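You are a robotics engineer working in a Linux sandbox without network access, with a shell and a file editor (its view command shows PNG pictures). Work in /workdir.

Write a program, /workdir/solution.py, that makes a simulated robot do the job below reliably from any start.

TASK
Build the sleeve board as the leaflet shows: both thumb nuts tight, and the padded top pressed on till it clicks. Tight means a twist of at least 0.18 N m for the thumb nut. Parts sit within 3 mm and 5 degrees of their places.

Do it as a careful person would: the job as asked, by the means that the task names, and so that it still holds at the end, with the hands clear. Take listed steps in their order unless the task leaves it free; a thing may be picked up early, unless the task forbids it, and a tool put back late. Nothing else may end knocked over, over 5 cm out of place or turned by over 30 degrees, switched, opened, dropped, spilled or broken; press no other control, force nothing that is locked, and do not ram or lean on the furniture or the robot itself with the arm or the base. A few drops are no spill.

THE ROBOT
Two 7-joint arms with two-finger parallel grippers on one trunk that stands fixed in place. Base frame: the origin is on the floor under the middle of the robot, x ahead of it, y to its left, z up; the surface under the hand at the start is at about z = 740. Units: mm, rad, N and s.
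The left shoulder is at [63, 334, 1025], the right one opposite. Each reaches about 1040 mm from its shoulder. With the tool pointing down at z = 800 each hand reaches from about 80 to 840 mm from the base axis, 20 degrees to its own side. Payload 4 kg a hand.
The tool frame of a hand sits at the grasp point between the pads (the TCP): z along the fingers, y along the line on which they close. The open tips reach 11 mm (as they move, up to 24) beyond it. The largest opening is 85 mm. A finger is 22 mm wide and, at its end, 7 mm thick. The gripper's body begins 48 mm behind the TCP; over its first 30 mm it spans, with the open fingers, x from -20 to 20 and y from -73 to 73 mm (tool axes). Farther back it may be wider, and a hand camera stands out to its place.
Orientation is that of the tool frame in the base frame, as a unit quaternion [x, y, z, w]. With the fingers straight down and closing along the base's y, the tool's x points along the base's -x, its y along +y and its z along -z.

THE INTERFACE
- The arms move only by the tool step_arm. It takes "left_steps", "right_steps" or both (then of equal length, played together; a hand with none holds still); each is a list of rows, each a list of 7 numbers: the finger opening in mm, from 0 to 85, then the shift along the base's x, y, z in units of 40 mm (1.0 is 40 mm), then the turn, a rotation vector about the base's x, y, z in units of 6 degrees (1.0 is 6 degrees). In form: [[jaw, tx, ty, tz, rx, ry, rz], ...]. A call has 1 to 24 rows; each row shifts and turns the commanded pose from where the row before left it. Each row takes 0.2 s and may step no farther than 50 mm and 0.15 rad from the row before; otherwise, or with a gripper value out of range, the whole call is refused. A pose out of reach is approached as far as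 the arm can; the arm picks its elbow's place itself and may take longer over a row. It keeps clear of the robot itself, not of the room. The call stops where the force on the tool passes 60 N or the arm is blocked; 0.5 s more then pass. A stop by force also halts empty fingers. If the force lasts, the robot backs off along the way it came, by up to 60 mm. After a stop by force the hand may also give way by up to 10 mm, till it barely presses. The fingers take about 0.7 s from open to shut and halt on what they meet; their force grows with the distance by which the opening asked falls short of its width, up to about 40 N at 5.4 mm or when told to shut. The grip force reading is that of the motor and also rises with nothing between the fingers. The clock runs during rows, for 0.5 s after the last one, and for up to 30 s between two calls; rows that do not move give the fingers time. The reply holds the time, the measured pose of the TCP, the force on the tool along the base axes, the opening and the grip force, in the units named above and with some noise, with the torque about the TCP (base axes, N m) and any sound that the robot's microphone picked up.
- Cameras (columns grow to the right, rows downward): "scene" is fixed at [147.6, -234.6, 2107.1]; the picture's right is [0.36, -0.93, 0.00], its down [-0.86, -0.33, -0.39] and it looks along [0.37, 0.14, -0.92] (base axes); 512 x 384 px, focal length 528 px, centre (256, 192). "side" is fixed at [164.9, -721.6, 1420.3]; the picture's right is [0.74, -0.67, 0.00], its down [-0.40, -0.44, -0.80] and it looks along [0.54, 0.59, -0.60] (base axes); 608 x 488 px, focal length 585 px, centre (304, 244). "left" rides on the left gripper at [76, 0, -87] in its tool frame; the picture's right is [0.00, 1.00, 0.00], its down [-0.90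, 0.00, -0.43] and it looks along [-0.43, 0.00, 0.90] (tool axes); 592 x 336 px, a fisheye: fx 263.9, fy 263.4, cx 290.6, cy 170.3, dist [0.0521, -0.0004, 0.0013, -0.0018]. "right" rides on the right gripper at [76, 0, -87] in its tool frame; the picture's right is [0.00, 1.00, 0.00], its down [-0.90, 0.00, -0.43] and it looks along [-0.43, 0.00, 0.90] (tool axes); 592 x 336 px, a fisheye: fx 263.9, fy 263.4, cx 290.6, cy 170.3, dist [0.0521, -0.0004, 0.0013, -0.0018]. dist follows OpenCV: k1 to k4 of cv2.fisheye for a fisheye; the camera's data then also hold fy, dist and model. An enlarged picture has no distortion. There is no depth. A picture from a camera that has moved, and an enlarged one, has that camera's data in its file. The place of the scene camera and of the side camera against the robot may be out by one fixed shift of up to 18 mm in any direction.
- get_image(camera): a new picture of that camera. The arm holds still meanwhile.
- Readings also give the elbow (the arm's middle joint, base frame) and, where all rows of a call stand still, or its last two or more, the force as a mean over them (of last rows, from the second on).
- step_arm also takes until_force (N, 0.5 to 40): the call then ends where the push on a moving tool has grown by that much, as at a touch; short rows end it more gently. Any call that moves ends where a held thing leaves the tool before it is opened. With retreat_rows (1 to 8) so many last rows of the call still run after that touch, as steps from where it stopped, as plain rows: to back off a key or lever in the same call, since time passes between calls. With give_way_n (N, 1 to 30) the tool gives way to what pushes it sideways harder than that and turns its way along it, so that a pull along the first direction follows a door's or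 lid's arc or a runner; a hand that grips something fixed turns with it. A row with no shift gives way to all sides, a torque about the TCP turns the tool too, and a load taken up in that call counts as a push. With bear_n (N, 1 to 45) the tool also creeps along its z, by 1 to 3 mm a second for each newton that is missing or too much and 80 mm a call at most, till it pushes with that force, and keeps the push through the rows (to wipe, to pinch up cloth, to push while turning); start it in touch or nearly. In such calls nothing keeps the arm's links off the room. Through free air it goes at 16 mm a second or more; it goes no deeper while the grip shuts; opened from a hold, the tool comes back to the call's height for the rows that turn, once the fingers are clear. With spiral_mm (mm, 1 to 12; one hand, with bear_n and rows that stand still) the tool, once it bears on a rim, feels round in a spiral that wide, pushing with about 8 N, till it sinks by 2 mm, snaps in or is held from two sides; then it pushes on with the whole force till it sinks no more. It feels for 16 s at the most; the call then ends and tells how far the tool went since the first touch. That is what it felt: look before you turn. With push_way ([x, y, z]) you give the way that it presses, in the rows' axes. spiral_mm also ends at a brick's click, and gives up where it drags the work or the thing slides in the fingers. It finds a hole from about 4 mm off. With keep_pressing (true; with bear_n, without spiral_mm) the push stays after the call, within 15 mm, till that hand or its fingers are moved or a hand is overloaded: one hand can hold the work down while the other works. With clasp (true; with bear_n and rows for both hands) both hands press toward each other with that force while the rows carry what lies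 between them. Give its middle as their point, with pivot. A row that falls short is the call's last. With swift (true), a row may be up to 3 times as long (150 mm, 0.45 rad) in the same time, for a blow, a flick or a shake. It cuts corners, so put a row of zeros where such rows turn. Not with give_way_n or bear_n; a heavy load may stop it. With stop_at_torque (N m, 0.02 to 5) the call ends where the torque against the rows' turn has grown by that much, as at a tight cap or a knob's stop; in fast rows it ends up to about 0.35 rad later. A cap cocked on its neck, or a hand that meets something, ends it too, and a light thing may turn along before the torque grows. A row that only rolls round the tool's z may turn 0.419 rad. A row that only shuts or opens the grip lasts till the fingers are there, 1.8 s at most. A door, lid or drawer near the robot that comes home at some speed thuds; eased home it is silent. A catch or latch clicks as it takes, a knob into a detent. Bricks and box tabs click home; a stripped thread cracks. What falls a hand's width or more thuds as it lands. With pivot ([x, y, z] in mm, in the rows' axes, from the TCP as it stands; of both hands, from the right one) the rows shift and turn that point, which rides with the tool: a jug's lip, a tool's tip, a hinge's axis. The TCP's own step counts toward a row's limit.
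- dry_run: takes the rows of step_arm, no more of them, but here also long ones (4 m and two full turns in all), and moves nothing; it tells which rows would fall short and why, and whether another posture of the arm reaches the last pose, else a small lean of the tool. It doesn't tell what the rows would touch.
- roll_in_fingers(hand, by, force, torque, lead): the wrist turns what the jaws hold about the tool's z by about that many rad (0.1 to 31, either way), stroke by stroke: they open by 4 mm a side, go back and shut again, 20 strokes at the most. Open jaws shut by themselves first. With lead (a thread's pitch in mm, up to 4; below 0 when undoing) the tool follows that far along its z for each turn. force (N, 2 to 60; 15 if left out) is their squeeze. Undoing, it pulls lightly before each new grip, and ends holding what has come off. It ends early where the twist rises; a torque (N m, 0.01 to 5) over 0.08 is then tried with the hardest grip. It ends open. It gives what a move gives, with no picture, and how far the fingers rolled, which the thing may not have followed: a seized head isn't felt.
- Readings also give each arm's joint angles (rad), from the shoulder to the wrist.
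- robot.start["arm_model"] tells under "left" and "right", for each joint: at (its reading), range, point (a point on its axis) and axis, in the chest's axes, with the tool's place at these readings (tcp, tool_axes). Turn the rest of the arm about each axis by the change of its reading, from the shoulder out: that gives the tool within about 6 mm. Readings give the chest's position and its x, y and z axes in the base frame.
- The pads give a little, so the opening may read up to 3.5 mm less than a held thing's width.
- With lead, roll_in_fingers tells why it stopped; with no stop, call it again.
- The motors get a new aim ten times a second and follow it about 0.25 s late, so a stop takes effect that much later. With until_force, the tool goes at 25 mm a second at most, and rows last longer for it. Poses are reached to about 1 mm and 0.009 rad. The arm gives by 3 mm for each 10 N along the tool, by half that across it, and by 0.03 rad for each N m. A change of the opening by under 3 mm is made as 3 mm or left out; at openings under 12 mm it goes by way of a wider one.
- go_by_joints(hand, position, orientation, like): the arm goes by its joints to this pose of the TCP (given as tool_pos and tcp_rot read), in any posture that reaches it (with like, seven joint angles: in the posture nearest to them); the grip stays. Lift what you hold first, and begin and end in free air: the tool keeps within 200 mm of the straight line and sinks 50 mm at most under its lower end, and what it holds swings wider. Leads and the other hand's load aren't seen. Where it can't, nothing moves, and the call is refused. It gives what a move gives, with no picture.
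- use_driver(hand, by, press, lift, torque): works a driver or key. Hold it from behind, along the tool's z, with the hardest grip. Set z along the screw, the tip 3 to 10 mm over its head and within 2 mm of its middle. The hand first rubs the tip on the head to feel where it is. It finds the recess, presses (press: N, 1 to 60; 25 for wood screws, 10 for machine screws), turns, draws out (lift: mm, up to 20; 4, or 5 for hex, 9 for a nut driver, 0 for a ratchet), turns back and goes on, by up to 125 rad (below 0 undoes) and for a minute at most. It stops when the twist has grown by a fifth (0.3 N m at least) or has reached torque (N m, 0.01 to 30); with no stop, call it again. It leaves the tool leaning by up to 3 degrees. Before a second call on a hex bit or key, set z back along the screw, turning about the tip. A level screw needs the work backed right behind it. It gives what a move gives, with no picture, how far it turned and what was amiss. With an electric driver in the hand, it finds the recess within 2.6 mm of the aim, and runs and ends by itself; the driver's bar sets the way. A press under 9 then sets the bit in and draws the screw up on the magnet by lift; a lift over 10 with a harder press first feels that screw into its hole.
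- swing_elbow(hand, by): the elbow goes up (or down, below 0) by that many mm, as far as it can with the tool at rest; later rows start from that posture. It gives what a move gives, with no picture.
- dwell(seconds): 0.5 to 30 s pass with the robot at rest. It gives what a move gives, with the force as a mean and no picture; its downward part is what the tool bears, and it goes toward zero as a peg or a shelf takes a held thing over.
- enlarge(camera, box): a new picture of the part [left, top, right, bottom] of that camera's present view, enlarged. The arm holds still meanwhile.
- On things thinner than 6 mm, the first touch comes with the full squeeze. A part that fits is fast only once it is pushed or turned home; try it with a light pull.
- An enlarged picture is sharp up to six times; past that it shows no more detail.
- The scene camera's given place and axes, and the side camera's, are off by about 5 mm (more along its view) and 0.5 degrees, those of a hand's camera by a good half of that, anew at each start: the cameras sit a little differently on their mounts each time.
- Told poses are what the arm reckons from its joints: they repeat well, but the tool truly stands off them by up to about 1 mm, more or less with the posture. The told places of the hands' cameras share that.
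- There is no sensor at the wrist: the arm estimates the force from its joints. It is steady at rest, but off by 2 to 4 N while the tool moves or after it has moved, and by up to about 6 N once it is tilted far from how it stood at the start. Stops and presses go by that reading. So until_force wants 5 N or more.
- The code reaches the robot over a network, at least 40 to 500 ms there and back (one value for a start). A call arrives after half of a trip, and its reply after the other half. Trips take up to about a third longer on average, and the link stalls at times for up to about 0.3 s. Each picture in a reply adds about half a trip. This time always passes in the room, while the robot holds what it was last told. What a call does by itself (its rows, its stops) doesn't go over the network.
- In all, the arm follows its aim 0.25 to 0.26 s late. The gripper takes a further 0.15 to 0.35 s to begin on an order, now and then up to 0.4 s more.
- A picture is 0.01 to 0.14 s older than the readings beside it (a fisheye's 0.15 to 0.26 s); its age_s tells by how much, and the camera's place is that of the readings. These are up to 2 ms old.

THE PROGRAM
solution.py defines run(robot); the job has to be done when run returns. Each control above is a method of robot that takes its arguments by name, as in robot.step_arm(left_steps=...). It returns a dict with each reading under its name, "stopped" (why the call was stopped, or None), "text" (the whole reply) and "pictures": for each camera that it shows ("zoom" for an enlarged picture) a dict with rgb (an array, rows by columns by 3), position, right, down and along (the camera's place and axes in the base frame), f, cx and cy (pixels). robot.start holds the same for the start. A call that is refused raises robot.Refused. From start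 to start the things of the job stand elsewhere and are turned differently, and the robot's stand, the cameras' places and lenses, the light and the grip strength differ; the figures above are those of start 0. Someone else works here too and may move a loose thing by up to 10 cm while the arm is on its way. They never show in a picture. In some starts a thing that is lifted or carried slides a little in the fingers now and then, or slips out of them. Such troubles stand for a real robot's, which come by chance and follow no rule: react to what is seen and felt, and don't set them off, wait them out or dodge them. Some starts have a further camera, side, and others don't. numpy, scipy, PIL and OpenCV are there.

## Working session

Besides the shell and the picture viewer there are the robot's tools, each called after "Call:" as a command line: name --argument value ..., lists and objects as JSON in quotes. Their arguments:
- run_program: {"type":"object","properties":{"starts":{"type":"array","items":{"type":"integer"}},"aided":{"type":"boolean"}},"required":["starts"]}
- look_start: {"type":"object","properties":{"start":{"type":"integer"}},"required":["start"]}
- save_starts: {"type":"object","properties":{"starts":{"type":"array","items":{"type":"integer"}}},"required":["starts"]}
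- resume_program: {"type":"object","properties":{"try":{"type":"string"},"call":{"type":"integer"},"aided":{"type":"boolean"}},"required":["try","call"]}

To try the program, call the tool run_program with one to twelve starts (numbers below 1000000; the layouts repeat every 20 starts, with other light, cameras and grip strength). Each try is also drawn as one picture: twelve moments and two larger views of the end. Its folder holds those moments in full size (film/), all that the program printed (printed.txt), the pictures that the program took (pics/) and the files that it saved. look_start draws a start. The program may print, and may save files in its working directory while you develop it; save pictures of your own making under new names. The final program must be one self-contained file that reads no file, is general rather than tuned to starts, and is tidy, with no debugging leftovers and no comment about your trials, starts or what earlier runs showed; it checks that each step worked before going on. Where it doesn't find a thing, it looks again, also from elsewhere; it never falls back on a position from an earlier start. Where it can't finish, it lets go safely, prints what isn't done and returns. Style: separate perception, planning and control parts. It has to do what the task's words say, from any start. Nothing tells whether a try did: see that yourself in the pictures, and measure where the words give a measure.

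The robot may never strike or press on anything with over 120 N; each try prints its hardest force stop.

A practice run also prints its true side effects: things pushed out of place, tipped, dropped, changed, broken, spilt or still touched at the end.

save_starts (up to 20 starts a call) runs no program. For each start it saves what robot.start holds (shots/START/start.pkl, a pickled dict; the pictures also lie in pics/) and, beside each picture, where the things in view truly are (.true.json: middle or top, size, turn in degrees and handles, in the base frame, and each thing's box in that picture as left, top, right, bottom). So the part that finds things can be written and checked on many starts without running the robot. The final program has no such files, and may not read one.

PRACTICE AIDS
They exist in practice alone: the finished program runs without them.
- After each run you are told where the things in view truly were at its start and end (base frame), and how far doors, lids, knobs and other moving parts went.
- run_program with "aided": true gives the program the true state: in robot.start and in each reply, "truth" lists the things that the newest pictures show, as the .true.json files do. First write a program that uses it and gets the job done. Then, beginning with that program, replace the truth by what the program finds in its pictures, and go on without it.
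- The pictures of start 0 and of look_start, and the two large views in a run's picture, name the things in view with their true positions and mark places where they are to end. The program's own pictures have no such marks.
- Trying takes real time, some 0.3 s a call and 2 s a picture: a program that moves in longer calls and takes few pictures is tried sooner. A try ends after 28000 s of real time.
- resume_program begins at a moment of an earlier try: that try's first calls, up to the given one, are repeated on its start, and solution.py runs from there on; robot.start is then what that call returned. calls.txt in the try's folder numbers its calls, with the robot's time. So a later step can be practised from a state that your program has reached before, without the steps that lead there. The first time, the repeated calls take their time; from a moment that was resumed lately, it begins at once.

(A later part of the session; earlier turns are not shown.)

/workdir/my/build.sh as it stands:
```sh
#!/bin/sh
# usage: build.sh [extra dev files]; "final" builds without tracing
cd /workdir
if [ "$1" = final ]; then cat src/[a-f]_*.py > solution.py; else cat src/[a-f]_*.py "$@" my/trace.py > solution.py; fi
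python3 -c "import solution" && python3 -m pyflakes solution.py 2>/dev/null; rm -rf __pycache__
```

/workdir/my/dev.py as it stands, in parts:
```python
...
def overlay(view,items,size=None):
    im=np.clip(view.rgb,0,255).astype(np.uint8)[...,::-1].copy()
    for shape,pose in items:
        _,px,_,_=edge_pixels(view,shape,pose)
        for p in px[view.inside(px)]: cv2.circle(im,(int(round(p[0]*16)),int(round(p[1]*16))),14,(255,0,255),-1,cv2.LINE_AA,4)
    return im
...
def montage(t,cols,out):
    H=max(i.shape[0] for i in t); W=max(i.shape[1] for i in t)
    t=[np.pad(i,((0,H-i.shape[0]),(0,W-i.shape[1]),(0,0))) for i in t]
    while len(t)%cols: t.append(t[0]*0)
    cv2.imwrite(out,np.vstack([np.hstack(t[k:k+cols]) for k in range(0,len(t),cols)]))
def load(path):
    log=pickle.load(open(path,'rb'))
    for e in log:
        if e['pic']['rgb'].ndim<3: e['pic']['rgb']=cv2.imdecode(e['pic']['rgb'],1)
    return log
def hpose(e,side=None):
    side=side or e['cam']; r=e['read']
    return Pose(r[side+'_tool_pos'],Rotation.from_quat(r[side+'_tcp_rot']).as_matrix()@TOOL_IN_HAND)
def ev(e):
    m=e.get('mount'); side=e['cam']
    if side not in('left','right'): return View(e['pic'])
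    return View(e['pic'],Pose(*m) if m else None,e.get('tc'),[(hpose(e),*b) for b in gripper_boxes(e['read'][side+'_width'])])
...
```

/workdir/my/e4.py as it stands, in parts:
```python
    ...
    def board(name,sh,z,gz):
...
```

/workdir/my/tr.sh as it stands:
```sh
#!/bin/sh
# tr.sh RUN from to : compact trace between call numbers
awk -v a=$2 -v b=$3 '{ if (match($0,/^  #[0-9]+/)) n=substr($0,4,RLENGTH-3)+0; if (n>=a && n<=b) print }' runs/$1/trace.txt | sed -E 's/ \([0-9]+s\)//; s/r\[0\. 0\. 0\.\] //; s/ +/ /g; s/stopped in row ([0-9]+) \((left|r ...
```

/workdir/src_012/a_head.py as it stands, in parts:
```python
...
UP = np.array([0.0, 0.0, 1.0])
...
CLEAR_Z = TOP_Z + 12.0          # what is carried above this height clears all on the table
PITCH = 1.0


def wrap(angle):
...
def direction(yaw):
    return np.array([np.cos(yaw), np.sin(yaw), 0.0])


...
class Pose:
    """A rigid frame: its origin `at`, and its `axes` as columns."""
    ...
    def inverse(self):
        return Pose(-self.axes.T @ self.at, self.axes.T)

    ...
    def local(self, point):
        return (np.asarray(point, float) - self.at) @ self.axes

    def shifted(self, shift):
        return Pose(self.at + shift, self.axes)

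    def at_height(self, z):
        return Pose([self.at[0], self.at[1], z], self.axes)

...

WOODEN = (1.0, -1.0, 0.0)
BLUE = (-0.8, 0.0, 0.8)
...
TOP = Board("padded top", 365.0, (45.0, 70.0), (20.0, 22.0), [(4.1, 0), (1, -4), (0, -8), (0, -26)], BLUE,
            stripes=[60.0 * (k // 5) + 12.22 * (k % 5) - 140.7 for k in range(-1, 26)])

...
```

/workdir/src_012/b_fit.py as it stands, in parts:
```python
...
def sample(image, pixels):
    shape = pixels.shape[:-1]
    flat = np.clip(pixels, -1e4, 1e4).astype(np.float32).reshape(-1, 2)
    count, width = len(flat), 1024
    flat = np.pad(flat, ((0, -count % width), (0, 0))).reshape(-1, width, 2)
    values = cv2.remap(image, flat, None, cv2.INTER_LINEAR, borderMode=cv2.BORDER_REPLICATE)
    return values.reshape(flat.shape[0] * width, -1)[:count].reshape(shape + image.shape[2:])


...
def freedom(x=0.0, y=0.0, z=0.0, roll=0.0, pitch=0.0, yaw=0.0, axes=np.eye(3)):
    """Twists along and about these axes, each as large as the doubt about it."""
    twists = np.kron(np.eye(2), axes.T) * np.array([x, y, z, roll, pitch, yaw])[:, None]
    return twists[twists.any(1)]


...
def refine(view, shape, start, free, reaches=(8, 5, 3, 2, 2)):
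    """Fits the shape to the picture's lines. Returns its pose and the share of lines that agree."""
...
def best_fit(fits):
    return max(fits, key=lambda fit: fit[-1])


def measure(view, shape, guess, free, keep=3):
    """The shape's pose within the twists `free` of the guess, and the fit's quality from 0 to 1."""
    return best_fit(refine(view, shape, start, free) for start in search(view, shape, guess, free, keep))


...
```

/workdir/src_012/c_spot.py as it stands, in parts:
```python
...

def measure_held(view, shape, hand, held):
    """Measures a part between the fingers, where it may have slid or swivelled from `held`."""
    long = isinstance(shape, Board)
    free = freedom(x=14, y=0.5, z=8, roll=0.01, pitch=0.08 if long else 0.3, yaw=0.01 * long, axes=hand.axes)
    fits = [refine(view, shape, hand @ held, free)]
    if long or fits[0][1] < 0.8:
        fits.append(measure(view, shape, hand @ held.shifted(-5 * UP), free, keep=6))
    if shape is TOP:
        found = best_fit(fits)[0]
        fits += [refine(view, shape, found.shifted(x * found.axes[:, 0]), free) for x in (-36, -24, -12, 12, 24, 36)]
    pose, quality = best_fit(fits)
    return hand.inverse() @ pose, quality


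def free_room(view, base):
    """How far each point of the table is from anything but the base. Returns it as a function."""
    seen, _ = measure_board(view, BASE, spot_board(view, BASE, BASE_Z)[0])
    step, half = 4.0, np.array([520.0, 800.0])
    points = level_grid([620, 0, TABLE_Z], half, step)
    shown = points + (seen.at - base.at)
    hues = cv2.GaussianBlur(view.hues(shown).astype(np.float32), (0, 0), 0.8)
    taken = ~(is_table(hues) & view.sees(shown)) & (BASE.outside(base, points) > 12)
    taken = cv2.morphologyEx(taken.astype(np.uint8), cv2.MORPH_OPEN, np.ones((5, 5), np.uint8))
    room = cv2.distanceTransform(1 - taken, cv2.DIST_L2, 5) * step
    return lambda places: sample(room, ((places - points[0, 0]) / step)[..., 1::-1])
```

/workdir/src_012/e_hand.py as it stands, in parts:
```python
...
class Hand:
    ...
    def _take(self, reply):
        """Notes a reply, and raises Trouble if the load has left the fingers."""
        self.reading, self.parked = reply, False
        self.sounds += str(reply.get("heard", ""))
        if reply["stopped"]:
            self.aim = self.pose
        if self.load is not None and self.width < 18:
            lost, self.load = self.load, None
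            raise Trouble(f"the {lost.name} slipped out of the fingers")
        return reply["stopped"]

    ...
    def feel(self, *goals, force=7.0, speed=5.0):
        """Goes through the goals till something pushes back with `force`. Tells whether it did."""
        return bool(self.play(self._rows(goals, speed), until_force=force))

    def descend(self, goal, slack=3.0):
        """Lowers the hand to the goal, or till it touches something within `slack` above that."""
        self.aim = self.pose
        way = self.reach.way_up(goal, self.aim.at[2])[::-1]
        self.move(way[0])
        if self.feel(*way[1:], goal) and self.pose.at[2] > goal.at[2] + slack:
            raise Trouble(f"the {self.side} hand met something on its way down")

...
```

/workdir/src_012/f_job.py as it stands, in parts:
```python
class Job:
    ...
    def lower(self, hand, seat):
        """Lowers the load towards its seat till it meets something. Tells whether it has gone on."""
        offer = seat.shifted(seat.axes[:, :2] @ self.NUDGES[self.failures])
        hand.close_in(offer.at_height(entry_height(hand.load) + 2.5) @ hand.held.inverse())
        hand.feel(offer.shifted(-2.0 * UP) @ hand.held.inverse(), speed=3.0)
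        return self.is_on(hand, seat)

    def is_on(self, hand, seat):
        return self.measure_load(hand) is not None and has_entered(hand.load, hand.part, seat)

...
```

```bash
cd /workdir && cat > my/ev.sh <<'E'
#!/bin/sh
for r in runs/$1*; do echo "== $r"; awk '{ if (match($0,/^  #[0-9]+/)) {n=substr($0,4,RLENGTH-3); if (match($0,/heard.: .[a-z, ]+/)) print n": "substr($0,RSTART,RLENGTH)} else if ($0 !~ /^ / && $0 !~ /^real/) print n": "$0 }' $r/trace.txt | cut -c1-120; done
E
chmod +x my/ev.sh; my/ev.sh 012_start1013; my/tr.sh 012_start1013 252 284 | grep -v "refine\| pic \|spot_board"
```

```text
== runs/012_start1013
266: the padded top: the right hand fell short
277: the padded top: the peg holes were not in their places
288: the padded top: the right hand fell short
298: the padded top: the right hand fell short
309: the padded top: the peg holes were not in their places
320: the padded top: the right hand fell short
331: the padded top: the peg holes were not in their places
341: the padded top: the peg holes were not in their places
351: the padded top: the peg holes were not in their places
361: the padded top: the peg holes were not in their places
369: Not done: the padded top; pressing the top home.
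 #252 927.3 fetch_board<fit_board r [694.2,-382.6,774.2] F[1.9,-0.3,0.0] w59.1 j0.19 
 #253 929.5 fetch_board<fit_board r [693.9,-383.2,910.8] F[1.3,0.0,-2.6] w59.1 j0.19 
 #254 931.4 fetch_board<fit_board r [589.4,-383.2,910.1] F[0.4,-0.8,-1.9] w59.1 j0.19 
 = measure_held ['padded top'] ([12.29 -0.57 12.01] r[-0.18 -0.25 0.01] 0.70)
 #256 936.2 sight_seat<fit_board r [540.2,35.6,920.6] F[0.5,-0.4,-2.0] w59.1 j-1.73 
 = measure_upright ['peg hole'] ([606.13 55.62 849. ] 0.97)
 #258 939.0 sight_seat<fit_board r [618.5,-140.3,920.7] F[-1.0,0.5,-2.3] w59.1 j-1.41 
 = measure_upright ['peg hole'] ([ 684.57 -119.52 849. ] 1.00)
 #260 941.6 fit_board r [641.2,-23.7,884.9] F[0.6,-1.2,-2.8] w59.1 j-1.57 
 = measure_held ['padded top'] ([47.65 0.03 11.94] r[-0.25 0.02 -0.05] 0.88)
 #262 943.9 lower<fit_board r [655.0,-52.4,882.8] F[-1.9,4.6,-1.5] w59.1 j-1.51 
 #263 945.2 lower<fit_board r [656.2,-55.9,882.8] F[-0.7,4.6,-0.9] w59.1 j-1.51 
 #264 946.4 lower<fit_board r [656.4,-55.5,881.3] F[0.0,4.9,1.9] w59.1 j-1.51 
 #265 947.7 lower<fit_board r [656.6,-56.1,880.2] F[-1.0,3.8,7.0] w59.1 j-1.50 
 #266 949.0 lower<fit_board r [656.7,-56.3,879.8] F[-2.9,2.6,12.6] w59.1 j-1.51 
the padded top: the right hand fell short
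 #267 950.2 sight_seat<fit_board r [656.9,-61.3,898.2] F[0.8,-1.1,-0.9] w59.1 j-1.52 
 #268 951.0 sight_seat<fit_board r [657.0,-55.8,911.2] F[0.9,0.3,-3.0] w59.1 j-1.50 
 #269 953.1 sight_seat<fit_board r [555.7,2.8,921.3] F[0.7,-0.1,-2.3] w59.1 j-1.67 
 = measure_upright ['peg hole'] ([597.96 67.67 849. ] 0.00)
 #271 955.9 sight_seat<fit_board r [633.5,-172.1,921.0] F[0.2,-0.6,-1.8] w59.1 j-1.34 
 = measure_upright ['peg hole'] ([ 676. -119.53 849. ] 0.06)
 #273 958.5 use<sight_seat r [540.3,-430.6,960.6] F[1.5,-0.3,-1.2] w59.1 j-0.01 
 = measure_loose_board ['arm'] ([638.67 -29.29 841.79] r[ -4. 3.3 115.65] 0.51)
the padded top: the peg holes were not in their places
 #278 972.1 use<fit_board l [350.1,560.2,1000.1] F[0.5,0.3,-0.6] w85.1 j0.11 
 #279 975.8 sight_seat<fit_board r [561.9,-16.8,920.2] F[0.9,-0.9,-2.9] w59.1 j-1.64 
 = measure_upright ['peg hole'] ([613.43 34.22 849. ] 1.00)
 #281 978.6 sight_seat<fit_board r [640.7,-192.6,920.2] F[1.0,0.2,-2.1] w59.1 j-1.32 
 = measure_upright ['peg hole'] ([ 691.97 -140.83 849. ] 1.00)
 #283 981.2 fit_board r [663.8,-77.0,886.1] F[2.7,-2.3,2.5] w59.1 j-1.48 
 = measure_held ['padded top'] ([46.53 0.05 15.36] r[-0.22 -4.92 -0.37] 0.93)
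```

```bash
cd /workdir && my/tr.sh 012_start1013 244 251 | grep -v " pic \|spot_board"; cat > my/t26.py <<'E'
exec(open('my/dev.py').read())
T=[]
L=load('runs/012_start1013/log.pkl')
for n in (255,261):
    e=[e for e in L if e['n']==n][0]; v=ev(e); h=hpose(e); held=Pose(*e['held']); print(held.at)
    free = freedom(x=14, y=0.5, z=8, roll=0.01, pitch=0.08, yaw=0.01, axes=h.axes)
    for x in range(-37,60,12):
        p,q=refine(v,TOP,h@Pose([x,0,12]),free); print('  ',x,h.local(p.at),round(q,2))
    a,q=measure_held(v,TOP,h,held)
    T.append(overlay(v,[(TOP,h@a)]))
montage(T,2,'my/a.png')
E
python3 my/t26.py
```

```text
 = measure_loose_board ['padded top'] ([ 707.4 -381.12 786.04] r[ -0. -0. -169.98] 0.77)
 = has_entered ['padded top'] False
 #247 917.0 fetch_board<fit_board r [695.8,-383.4,911.1] F[0.4,-0.2,-1.2] w76.6 j0.21 
 = refine ['padded top'] ([ 707.17 -381.75 786.24] r[ -0. -0. -170.03] 0.77)
 #249 918.2 fetch_board<fit_board r [694.1,-383.2,911.5] F[0.2,0.1,-0.8] w76.6 j0.21 
 #250 923.6 fetch_board<fit_board r until=7.0 [693.9,-383.0,796.2] F[1.7,0.1,-0.4] w76.6 j0.20 
 #251 925.3 fetch_board<fit_board r until=7.0 [694.7,-382.6,774.3] F[0.5,0.5,-0.6] w76.6 j0.20 
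[-12.914   0.     12.04 ]
   -37 [-36.178   0.631  10.6  ] 0.45
   -25 [-24.101   0.423  11.319] 0.5
   -13 [-12.179   0.206  11.938] 0.7
   -1 [-0.025 -0.171 12.031] 0.59
   11 [12.287 -0.599 11.997] 0.7
   23 [23.237 -0.622 12.273] 0.67
   35 [35.785  0.186 12.082] 0.8
   47 [47.681  0.165 12.138] 0.96
   59 [59.56  -0.253 11.439] 0.76
[12.286 -0.57  12.009]
   -37 [-36.722  -1.017  11.716] 0.49
   -25 [-24.52   -0.668  11.804] 0.57
   -13 [-12.308  -0.331  11.866] 0.61
   -1 [-0.098 -0.005 11.895] 0.54
   11 [12.419  0.73  10.944] 0.58
   23 [23.531  0.765 12.74 ] 0.57
   35 [35.747 -0.032 11.961] 0.77
   47 [47.653 -0.054 11.918] 0.91
   59 [59.412 -0.118 11.63 ] 0.74
```

View /workdir/my/a.png

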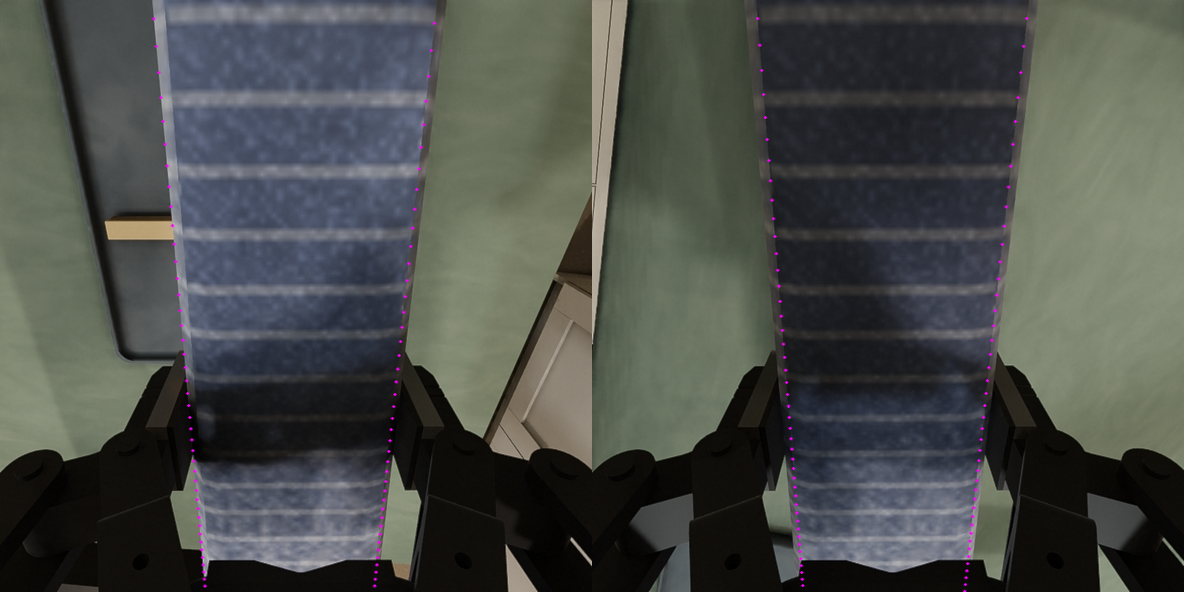

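```bash
cd /workdir && cat > my/t27.py <<'E'
exec(open('my/dev.py').read())
import copy
FACE=copy.copy(TOP); FACE.profile=np.array([(float(sys.argv[1]),0.)]); FACE.tint=None
for run in sorted(glob.glob('runs/009*')+glob.glob('runs/012*')):
  L=load(run+'/log.pkl'); k=0
  for e in L:
    if e['load']!='padded top' or e['cam']!='right' or not e['tag'].startswith('measure_load'): continue
    k+=1
    if k>4: break
    v=ev(e); h=hpose(e)
    free = freedom(x=14, y=0.5, z=8, roll=0.01, pitch=0.08, yaw=0.01, axes=h.axes)
    p,q=best_fit([refine(v,FACE,h@Pose([-13,0,12]),free),measure(v,FACE,h@Pose([-13,0,7]),free,keep=6)])
    F=[refine(v,FACE,p.shifted(x*p.axes[:,0]),free) for x in (-24,-12,0,12,24)]
    b=best_fit(F)[0]; a=h.inverse()@b
    print(run[-4:],e['n'],e['read']['right_width'],[round(q,2) for _,q in F],a.at.round(2),np.degrees(Rotation.from_matrix(a.axes).as_rotvec()).round(2),'prior',e['held'][0].round(1))
E
python3 my/t27.py 4.1
```

```text
1002 321 59.2 [0.59, 0.71, 0.96, 0.78, 0.68] [-11.21  -0.28   9.67] [ 0.07 -1.09  0.09] prior [-13.9  -0.   10.8]
1002 327 59.2 [0.82, 0.73, 0.97, 0.74, 0.66] [-8.   -0.06  9.92] [ 0.04 -1.79  0.1 ] prior [-11.1  -0.3   9.5]
1002 332 59.2 [0.82, 0.75, 0.97, 0.77, 0.66] [-8.01 -0.2   9.7 ] [ 0.04 -1.63  0.05] prior [-7.9 -0.2  9.8]
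1005 320 59.6 [0.67, 0.76, 0.97, 0.78, 0.68] [-13.79   0.39  11.28] [ 0.1  -2.05 -0.29] prior [-14.3   0.   11. ]
1005 326 59.6 [0.81, 0.76, 0.97, 0.77, 0.68] [-13.65  -0.11  10.98] [-0.07 -2.16 -0.26] prior [-13.7   0.4  11.2]
1005 331 59.6 [0.81, 0.78, 0.75, 0.64, 0.55] [-38.32   0.88  10.2 ] [ 0.07 -2.02 -0.27] prior [-13.6  -0.2  10.8]
1013 255 59.1 [0.54, 0.76, 0.99, 0.79, 0.69] [-12.25   0.17  12.07] [-0.11 -0.11 -0.06] prior [-12.9   0.   12. ]
1013 261 59.1 [0.81, 0.72, 0.99, 0.8, 0.67] [-12.29  -0.1   11.82] [-0.2  -0.16 -0.07] prior [12.3 -0.6 12. ]
1013 284 59.1 [0.6, 0.67, 0.96, 0.76, 0.68] [-13.35   0.28  10.42] [-0.08 -5.11 -0.3 ] prior [47.6  0.  11.9]
1013 296 59.1 [0.83, 0.66, 0.95, 0.78, 0.63] [-14.9   -0.04   8.53] [ -0.08 -10.35  -0.05] prior [46.5  0.1 15.4]
1018 240 59.5 [0.52, 0.73, 0.95, 0.77, 0.72] [-14.73   0.06  10.14] [ 0.24 -2.35 -0.2 ] prior [-14.9   0.    9.9]
1018 246 59.5 [0.8, 0.81, 0.81, 0.74, 0.7] [-38.97   0.98   9.02] [ 0.03 -2.31 -0.28] prior [-14.6   0.1  10. ]
1018 251 59.5 [0.8, 0.99, 0.77, 0.75, 0.6] [-14.82  -0.17  10.02] [ 0.11 -2.48 -0.11] prior [-14.5   0.    9.8]
```

```bash
cd /workdir && sed -i 's/    flat = np.pad(flat, ((0, -count % width), (0, 0))).reshape(-1, width, 2)/    flat = np.pad(flat, ((0, width - count % width), (0, 0))).reshape(-1, width, 2)/' src/b_fit.py && cat > my/t27.py <<'E'
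exec(open('my/dev.py').read())
import copy
FACE=copy.copy(TOP); FACE.edges=lambda eye:(np.zeros((0,3)), np.zeros((0,3)), np.zeros(0,bool)); FACE.tint=None
for run in sorted(glob.glob('runs/009*')+glob.glob('runs/012*')):
  L=load(run+'/log.pkl'); k=0
  for e in L:
    if e['load']!='padded top' or e['cam']!='right' or e['tag'].startswith('sight') or e['pic'].get('model')=='fisheye': continue
    k+=1
    if k>4: break
    v=ev(e); h=hpose(e); t0=time.time()
    free = freedom(x=14, z=8, roll=0.01, pitch=0.08, yaw=0.01, axes=h.axes)
    p,q=best_fit([refine(v,FACE,h@Pose([-13,0,12]),free),measure(v,FACE,h@Pose([-13,0,7]),free,keep=6)])
    F=[refine(v,FACE,p.shifted(x*p.axes[:,0]),free) for x in (-24,-12,0,12,24)]
    b=best_fit(F)[0]; a=h.inverse()@b
    print(run[-4:],e['n'],e['read']['right_width'],[round(q,2) for _,q in F],a.at.round(2),np.degrees(Rotation.from_matrix(a.axes).as_rotvec()).round(2),'prior',e['held'][0].round(1),round(time.time()-t0,1))
E
python3 my/t27.py
```

```text
rt25 225 59.6 [0.67, 0.83, 1.0, 0.83, 0.58] [-13.92   0.     4.85] [ 0.19 -1.86 -0.31] prior [-13.2   0.    2.3] 0.7
rt25 270 59.6 [0.67, 0.83, 1.0, 0.83, 0.58] [-13.88   0.     4.91] [ 0.31 -2.38 -0.2 ] prior [-13.2   0.    2.3] 0.6
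rt47 207 59.5 [0.6, 0.78, 0.97, 0.78, 0.62] [-16.15   0.     5.86] [ 0.27 -2.48  0.01] prior [-13.7   0.    2.3] 0.4
rt47 215 59.5 [0.6, 0.8, 1.0, 0.8, 0.62] [-16.14   0.     5.84] [ 0.29 -2.54  0.01] prior [-13.7   0.    2.3] 0.4
rt51 254 59.6 [0.64, 0.82, 1.0, 0.82, 0.66] [-14.52   0.     6.9 ] [-0.17  0.29 -0.17] prior [-13.1   0.    4.1] 0.6
rt51 262 59.6 [0.64, 0.82, 0.98, 0.8, 0.64] [-14.36  -0.     6.85] [-0.05  0.34 -0.17] prior [-13.1   0.    4.1] 0.5
rt54 225 59.5 [0.64, 0.82, 1.0, 0.82, 0.64] [-16.73  -0.     7.84] [-0.   -0.12 -0.33] prior [-13.4   0.    4. ] 0.6
1002 321 59.2 [0.6, 0.78, 0.97, 0.78, 0.6] [-11.21   0.     9.68] [-0.05 -1.11 -0.02] prior [-13.9  -0.   10.8] 0.5
1002 327 59.2 [0.64, 0.82, 1.0, 0.73, 0.59] [-8.    0.    9.93] [-0.03 -1.82  0.  ] prior [-11.1  -0.3   9.5] 0.5
1002 332 59.2 [0.64, 0.82, 1.0, 0.73, 0.61] [-8.02  0.    9.71] [-0.04 -1.64 -0.06] prior [-7.9 -0.2  9.8] 0.6
1005 320 59.6 [0.7, 0.81, 1.0, 0.88, 0.64] [-13.79   0.    11.3 ] [ 0.06 -2.11 -0.38] prior [-14.3   0.   11. ] 0.4
1005 326 59.6 [0.61, 0.81, 1.0, 0.88, 0.61] [-13.66   0.    11.  ] [ 0.03 -2.1  -0.17] prior [-13.7   0.4  11.2] 0.4
1005 331 59.6 [0.61, 0.81, 1.0, 0.88, 0.64] [-13.91   0.    11.08] [ 0.03 -2.08 -0.15] prior [-13.6  -0.2  10.8] 0.4
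1013 255 59.1 [0.61, 0.81, 1.0, 0.81, 0.58] [-12.26  -0.    12.08] [-0.16 -0.11 -0.13] prior [-12.9   0.   12. ] 0.6
1013 261 59.1 [0.61, 0.81, 1.0, 0.81, 0.61] [-12.31   0.    11.88] [-0.2  -0.12 -0.1 ] prior [12.3 -0.6 12. ] 0.5
1013 284 59.1 [0.61, 0.81, 1.0, 0.72, 0.58] [-13.35   0.    10.43] [-0.08 -5.16 -0.37] prior [47.6  0.  11.9] 0.6
1013 296 59.1 [0.65, 0.82, 1.0, 0.75, 0.55] [-14.91   0.     8.52] [ -0.08 -10.42  -0.08] prior [46.5  0.1 15.4] 0.6
1018 240 59.5 [0.59, 0.77, 0.97, 0.79, 0.62] [-14.73   0.    10.14] [ 0.16 -2.37 -0.31] prior [-14.9   0.    9.9] 0.5
1018 246 59.5 [0.59, 0.79, 1.0, 0.8, 0.65] [-14.57   0.    10.04] [ 0.07 -2.36 -0.27] prior [-14.6   0.1  10. ] 0.5
1018 251 59.5 [0.59, 0.79, 1.0, 0.82, 0.57] [-14.83   0.    10.05] [ 0.11 -2.44 -0.18] prior [-14.5   0.    9.8] 0.5
```

```bash
cd /workdir && for s in 1002 1005 1013 1018; do echo == $s; my/tr.sh 012_start$s 1 400 | grep -B3 "has_entered \['\(padded\|arm\)" | grep -v " pic \|^--\|spot_board\|loose_board" | grep -A2 "until\|ease" | head -12 | cut -c1-130; done
```

```text
== 1002
 #101 209.9 lower<fit_board r until=7.0 [567.5,73.0,844.4] F[-1.0,-3.1,0.6] w59.2 j-0.55 
 = measure_held ['arm'] ([-12.78 -0.52 4.23] r[ 0.03 1.15 -0.21] 0.86)
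 = has_entered ['arm'] True
--
 #331 1049.2 lower<fit_board r until=7.0 [572.9,72.9,868.0] F[-0.4,-2.0,0.4] w59.2 j-0.84  TOUCH
 = measure_held ['padded top'] ([-7.96 -0.25 9.57] r[ 0.15 -1.83 0.03] 0.93)
 = has_entered ['padded top'] True
== 1005
 #142 303.6 lower<fit_board r until=7.0 [554.3,57.1,844.6] F[-1.1,-0.5,4.5] w59.2 j2.13 
 = measure_held ['arm'] ([-12.15 0.07 4.29] r[0.08 1.7 0.6 ] 0.91)
 = has_entered ['arm'] True
--
 #330 1121.0 lower<fit_board r until=7.0 [554.8,56.7,867.6] F[-0.1,-0.2,1.1] w59.6 j2.23  TOUCH
 = measure_held ['padded top'] ([-13.83 -0.17 10.88] r[-0.09 -2.28 -0.34] 0.97)
 = has_entered ['padded top'] True
== 1013
 #118 245.1 lower<fit_board r until=7.0 [631.7,-1.6,843.5] F[0.4,-0.4,-0.5] w59.1 j-1.35 
 = measure_held ['arm'] ([-12.35 0.18 5.27] r[0.1 1.89 0.56] 0.89)
 = has_entered ['arm'] True
== 1018
 #103 201.2 lower<fit_board r until=7.0 [552.5,31.0,859.9] F[0.8,-3.3,1.0] w59.2 j-2.26  TOUCH
 = measure_held ['arm'] ([-13.87 0.08 3.08] r[ 0. -2.18 -0.16] 0.91)
 = has_entered ['arm'] True
--
 #250 899.3 lower<fit_board r until=7.0 [552.2,31.2,867.6] F[0.2,-1.5,0.5] w59.5 j-2.12  TOUCH
 = measure_held ['padded top'] ([-14.76 -0.16 9.88] r[ 0.11 -2.67 -0.14] 0.93)
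 = has_entered ['padded top'] True
```

```bash
cd /workdir && python3 - <<'E'
p='src/a_head.py'; s=open(p).read()
s=s.replace('''WOODEN = (1.0''','''class Cloth:
    """The stripes of a board without its outline. They alone tell how it sits between the fingers."""
    tint = None

    def __init__(self, board):
        self.stripes = board.stripes

    @staticmethod
    def edges(eye):
        return np.zeros((0, 3)), np.zeros((0, 3)), np.zeros(0, bool)


WOODEN = (1.0''')
open(p,'w').write(s)
p='src/c_spot.py'; s=open(p).read()
a=s.index('def measure_held'); b=s.index('def free_room')
s=s[:a]+'''def measure_held(view, shape, hand, held):
    """Measures a part between the fingers, where it may have slid or swivelled from `held`."""
    long = isinstance(shape, Board)
    lines = Cloth(shape) if shape is TOP else shape
    free = freedom(x=14, y=0.5, z=8, roll=0.01, pitch=0.08 if long else 0.3, yaw=0.01 * long, axes=hand.axes)
    fits = [refine(view, lines, hand @ held, free)]
    if long or fits[0][1] < 0.8:
        fits.append(measure(view, lines, hand @ held.shifted(-5 * UP), free, keep=6))
    if shape is TOP:
        found = hand.inverse() @ best_fit(fits)[0]
        nearest = round((held.at[0] - found.at[0]) / STRIPE_SPACING)
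        fits = [refine(view, lines, hand @ found @ Pose([(nearest + k) * STRIPE_SPACING, 0, 0]), free)
                for k in range(-2, 3)]
    pose, quality = best_fit(fits)
    held = hand.inverse() @ pose
    return Pose(held.at * [1, shape is not TOP, 1], held.axes), quality


'''+s[b:]
open(p,'w').write(s)
p='src/a_head.py'; s=open(p).read()
s=s.replace('''PITCH = 1.0
''','''PITCH = 1.0
STRIPE_SPACING = 12.0           # on the padded top, on average; the pattern repeats after five
''')
s=s.replace("stripes=[60.0 * (k // 5) + 12.22 * (k % 5) - 140.7 for","stripes=[STRIPE_SPACING * k + 0.22 * (k % 5) - 140.7 for")
open(p,'w').write(s)
p='src/e_hand.py'; s=open(p).read()
s=s.replace('''        if self.load is not None and self.width < 18:''','''        if self.load is not None and (self.width < 18 or "left the tool" in str(reply["stopped"])):''')
s=s.replace('''    def descend(self, goal''','''    def wiggle(self):
        """Circles a little under a light push, so that a load that has caught on a rim slips in."""
        shares = np.linspace(0, 1, 18)[1:]
        self.feel(*(self.aim.shifted(2.0 * (share < 1) * direction(4 * np.pi * share) - 4.0 * share ** 0.5 * UP)
                    for share in shares), force=14.0)
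        self.aim = self.pose

    def descend(self, goal''')
open(p,'w').write(s)
p='src/f_job.py'; s=open(p).read()
s=s.replace('''        hand.feel(offer.shifted(-2.0 * UP) @ hand.held.inverse(), speed=3.0)
        return self.is_on(hand, seat)
''','''        lowest = offer.shifted(-2.0 * UP) @ hand.held.inverse()
        hand.feel(lowest, speed=3.0)
        if self.is_on(hand, seat):
            return True
        hand.wiggle()
        hand.feel(hand.aim.at_height(lowest.at[2]), speed=3.0)
        return self.is_on(hand, seat)
''')
open(p,'w').write(s)
E
cat > my/t28.py <<'E'
exec(open('my/dev.py').read())
for run in sorted(glob.glob('runs/012*')):
  L=load(run+'/log.pkl'); k=0
  for e in L:
    if e['load']!='padded top' or e['cam']!='right' or e['tag'].startswith('sight') or e['pic'].get('model')=='fisheye': continue
    k+=1
    if k>2: break
    print(run[-4:],[(a.at.round(1),round(q,2)) for a,q in (measure_held(ev(e),TOP,hpose(e),Pose([x,0,z])) for x,z in ((-13,12),(-33,20),(5,24)))])
E
python3 my/t28.py; my/build.sh
```

```text
1002 [(array([-11.2,  -0. ,   9.7]), 0.97), (array([-11.2,  -0. ,   9.7]), 0.97), (array([-11.2,   0. ,   9.7]), 0.97)]
1002 [(array([-8. , -0. ,  9.9]), 1.0), (array([-8. , -0. ,  9.9]), 1.0), (array([-8. , -0. ,  9.9]), 1.0)]
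1005 [(array([-13.8,   0. ,  11.3]), 1.0), (array([-13.8,  -0. ,  11.3]), 1.0), (array([-13.8,   0. ,  11.3]), 1.0)]
1005 [(array([-13.7,   0. ,  11. ]), 1.0), (array([-13.7,  -0. ,  11. ]), 1.0), (array([-13.7,   0. ,  11. ]), 1.0)]
1013 [(array([-12.3,  -0. ,  12.1]), 1.0), (array([-12.3,  -0. ,  12.1]), 1.0), (array([-12.3,   0. ,  12.1]), 1.0)]
1013 [(array([-12.3,  -0. ,  11.9]), 1.0), (array([-12.3,  -0. ,  11.9]), 1.0), (array([-12.3,   0. ,  11.9]), 1.0)]
1018 [(array([-14.7,   0. ,  10.1]), 0.97), (array([-14.7,   0. ,  10.1]), 0.97), (array([-14.7,   0. ,  10.1]), 0.97)]
1018 [(array([-14.6,   0. ,  10. ]), 1.0), (array([-14.6,   0. ,  10. ]), 1.0), (array([-14.6,   0. ,  10. ]), 1.0)]
```

```bash
cd /workdir && python3 - <<'E'
p='src/c_spot.py'; s=open(p).read()
s=s.replace('''    held = hand.inverse() @ pose
    return Pose(held.at * [1, shape is not TOP, 1], held.axes), quality
''','''    return hand.inverse() @ pose, quality
''')
open(p,'w').write(s)
E
my/build.sh
```

```text
(no output)
```

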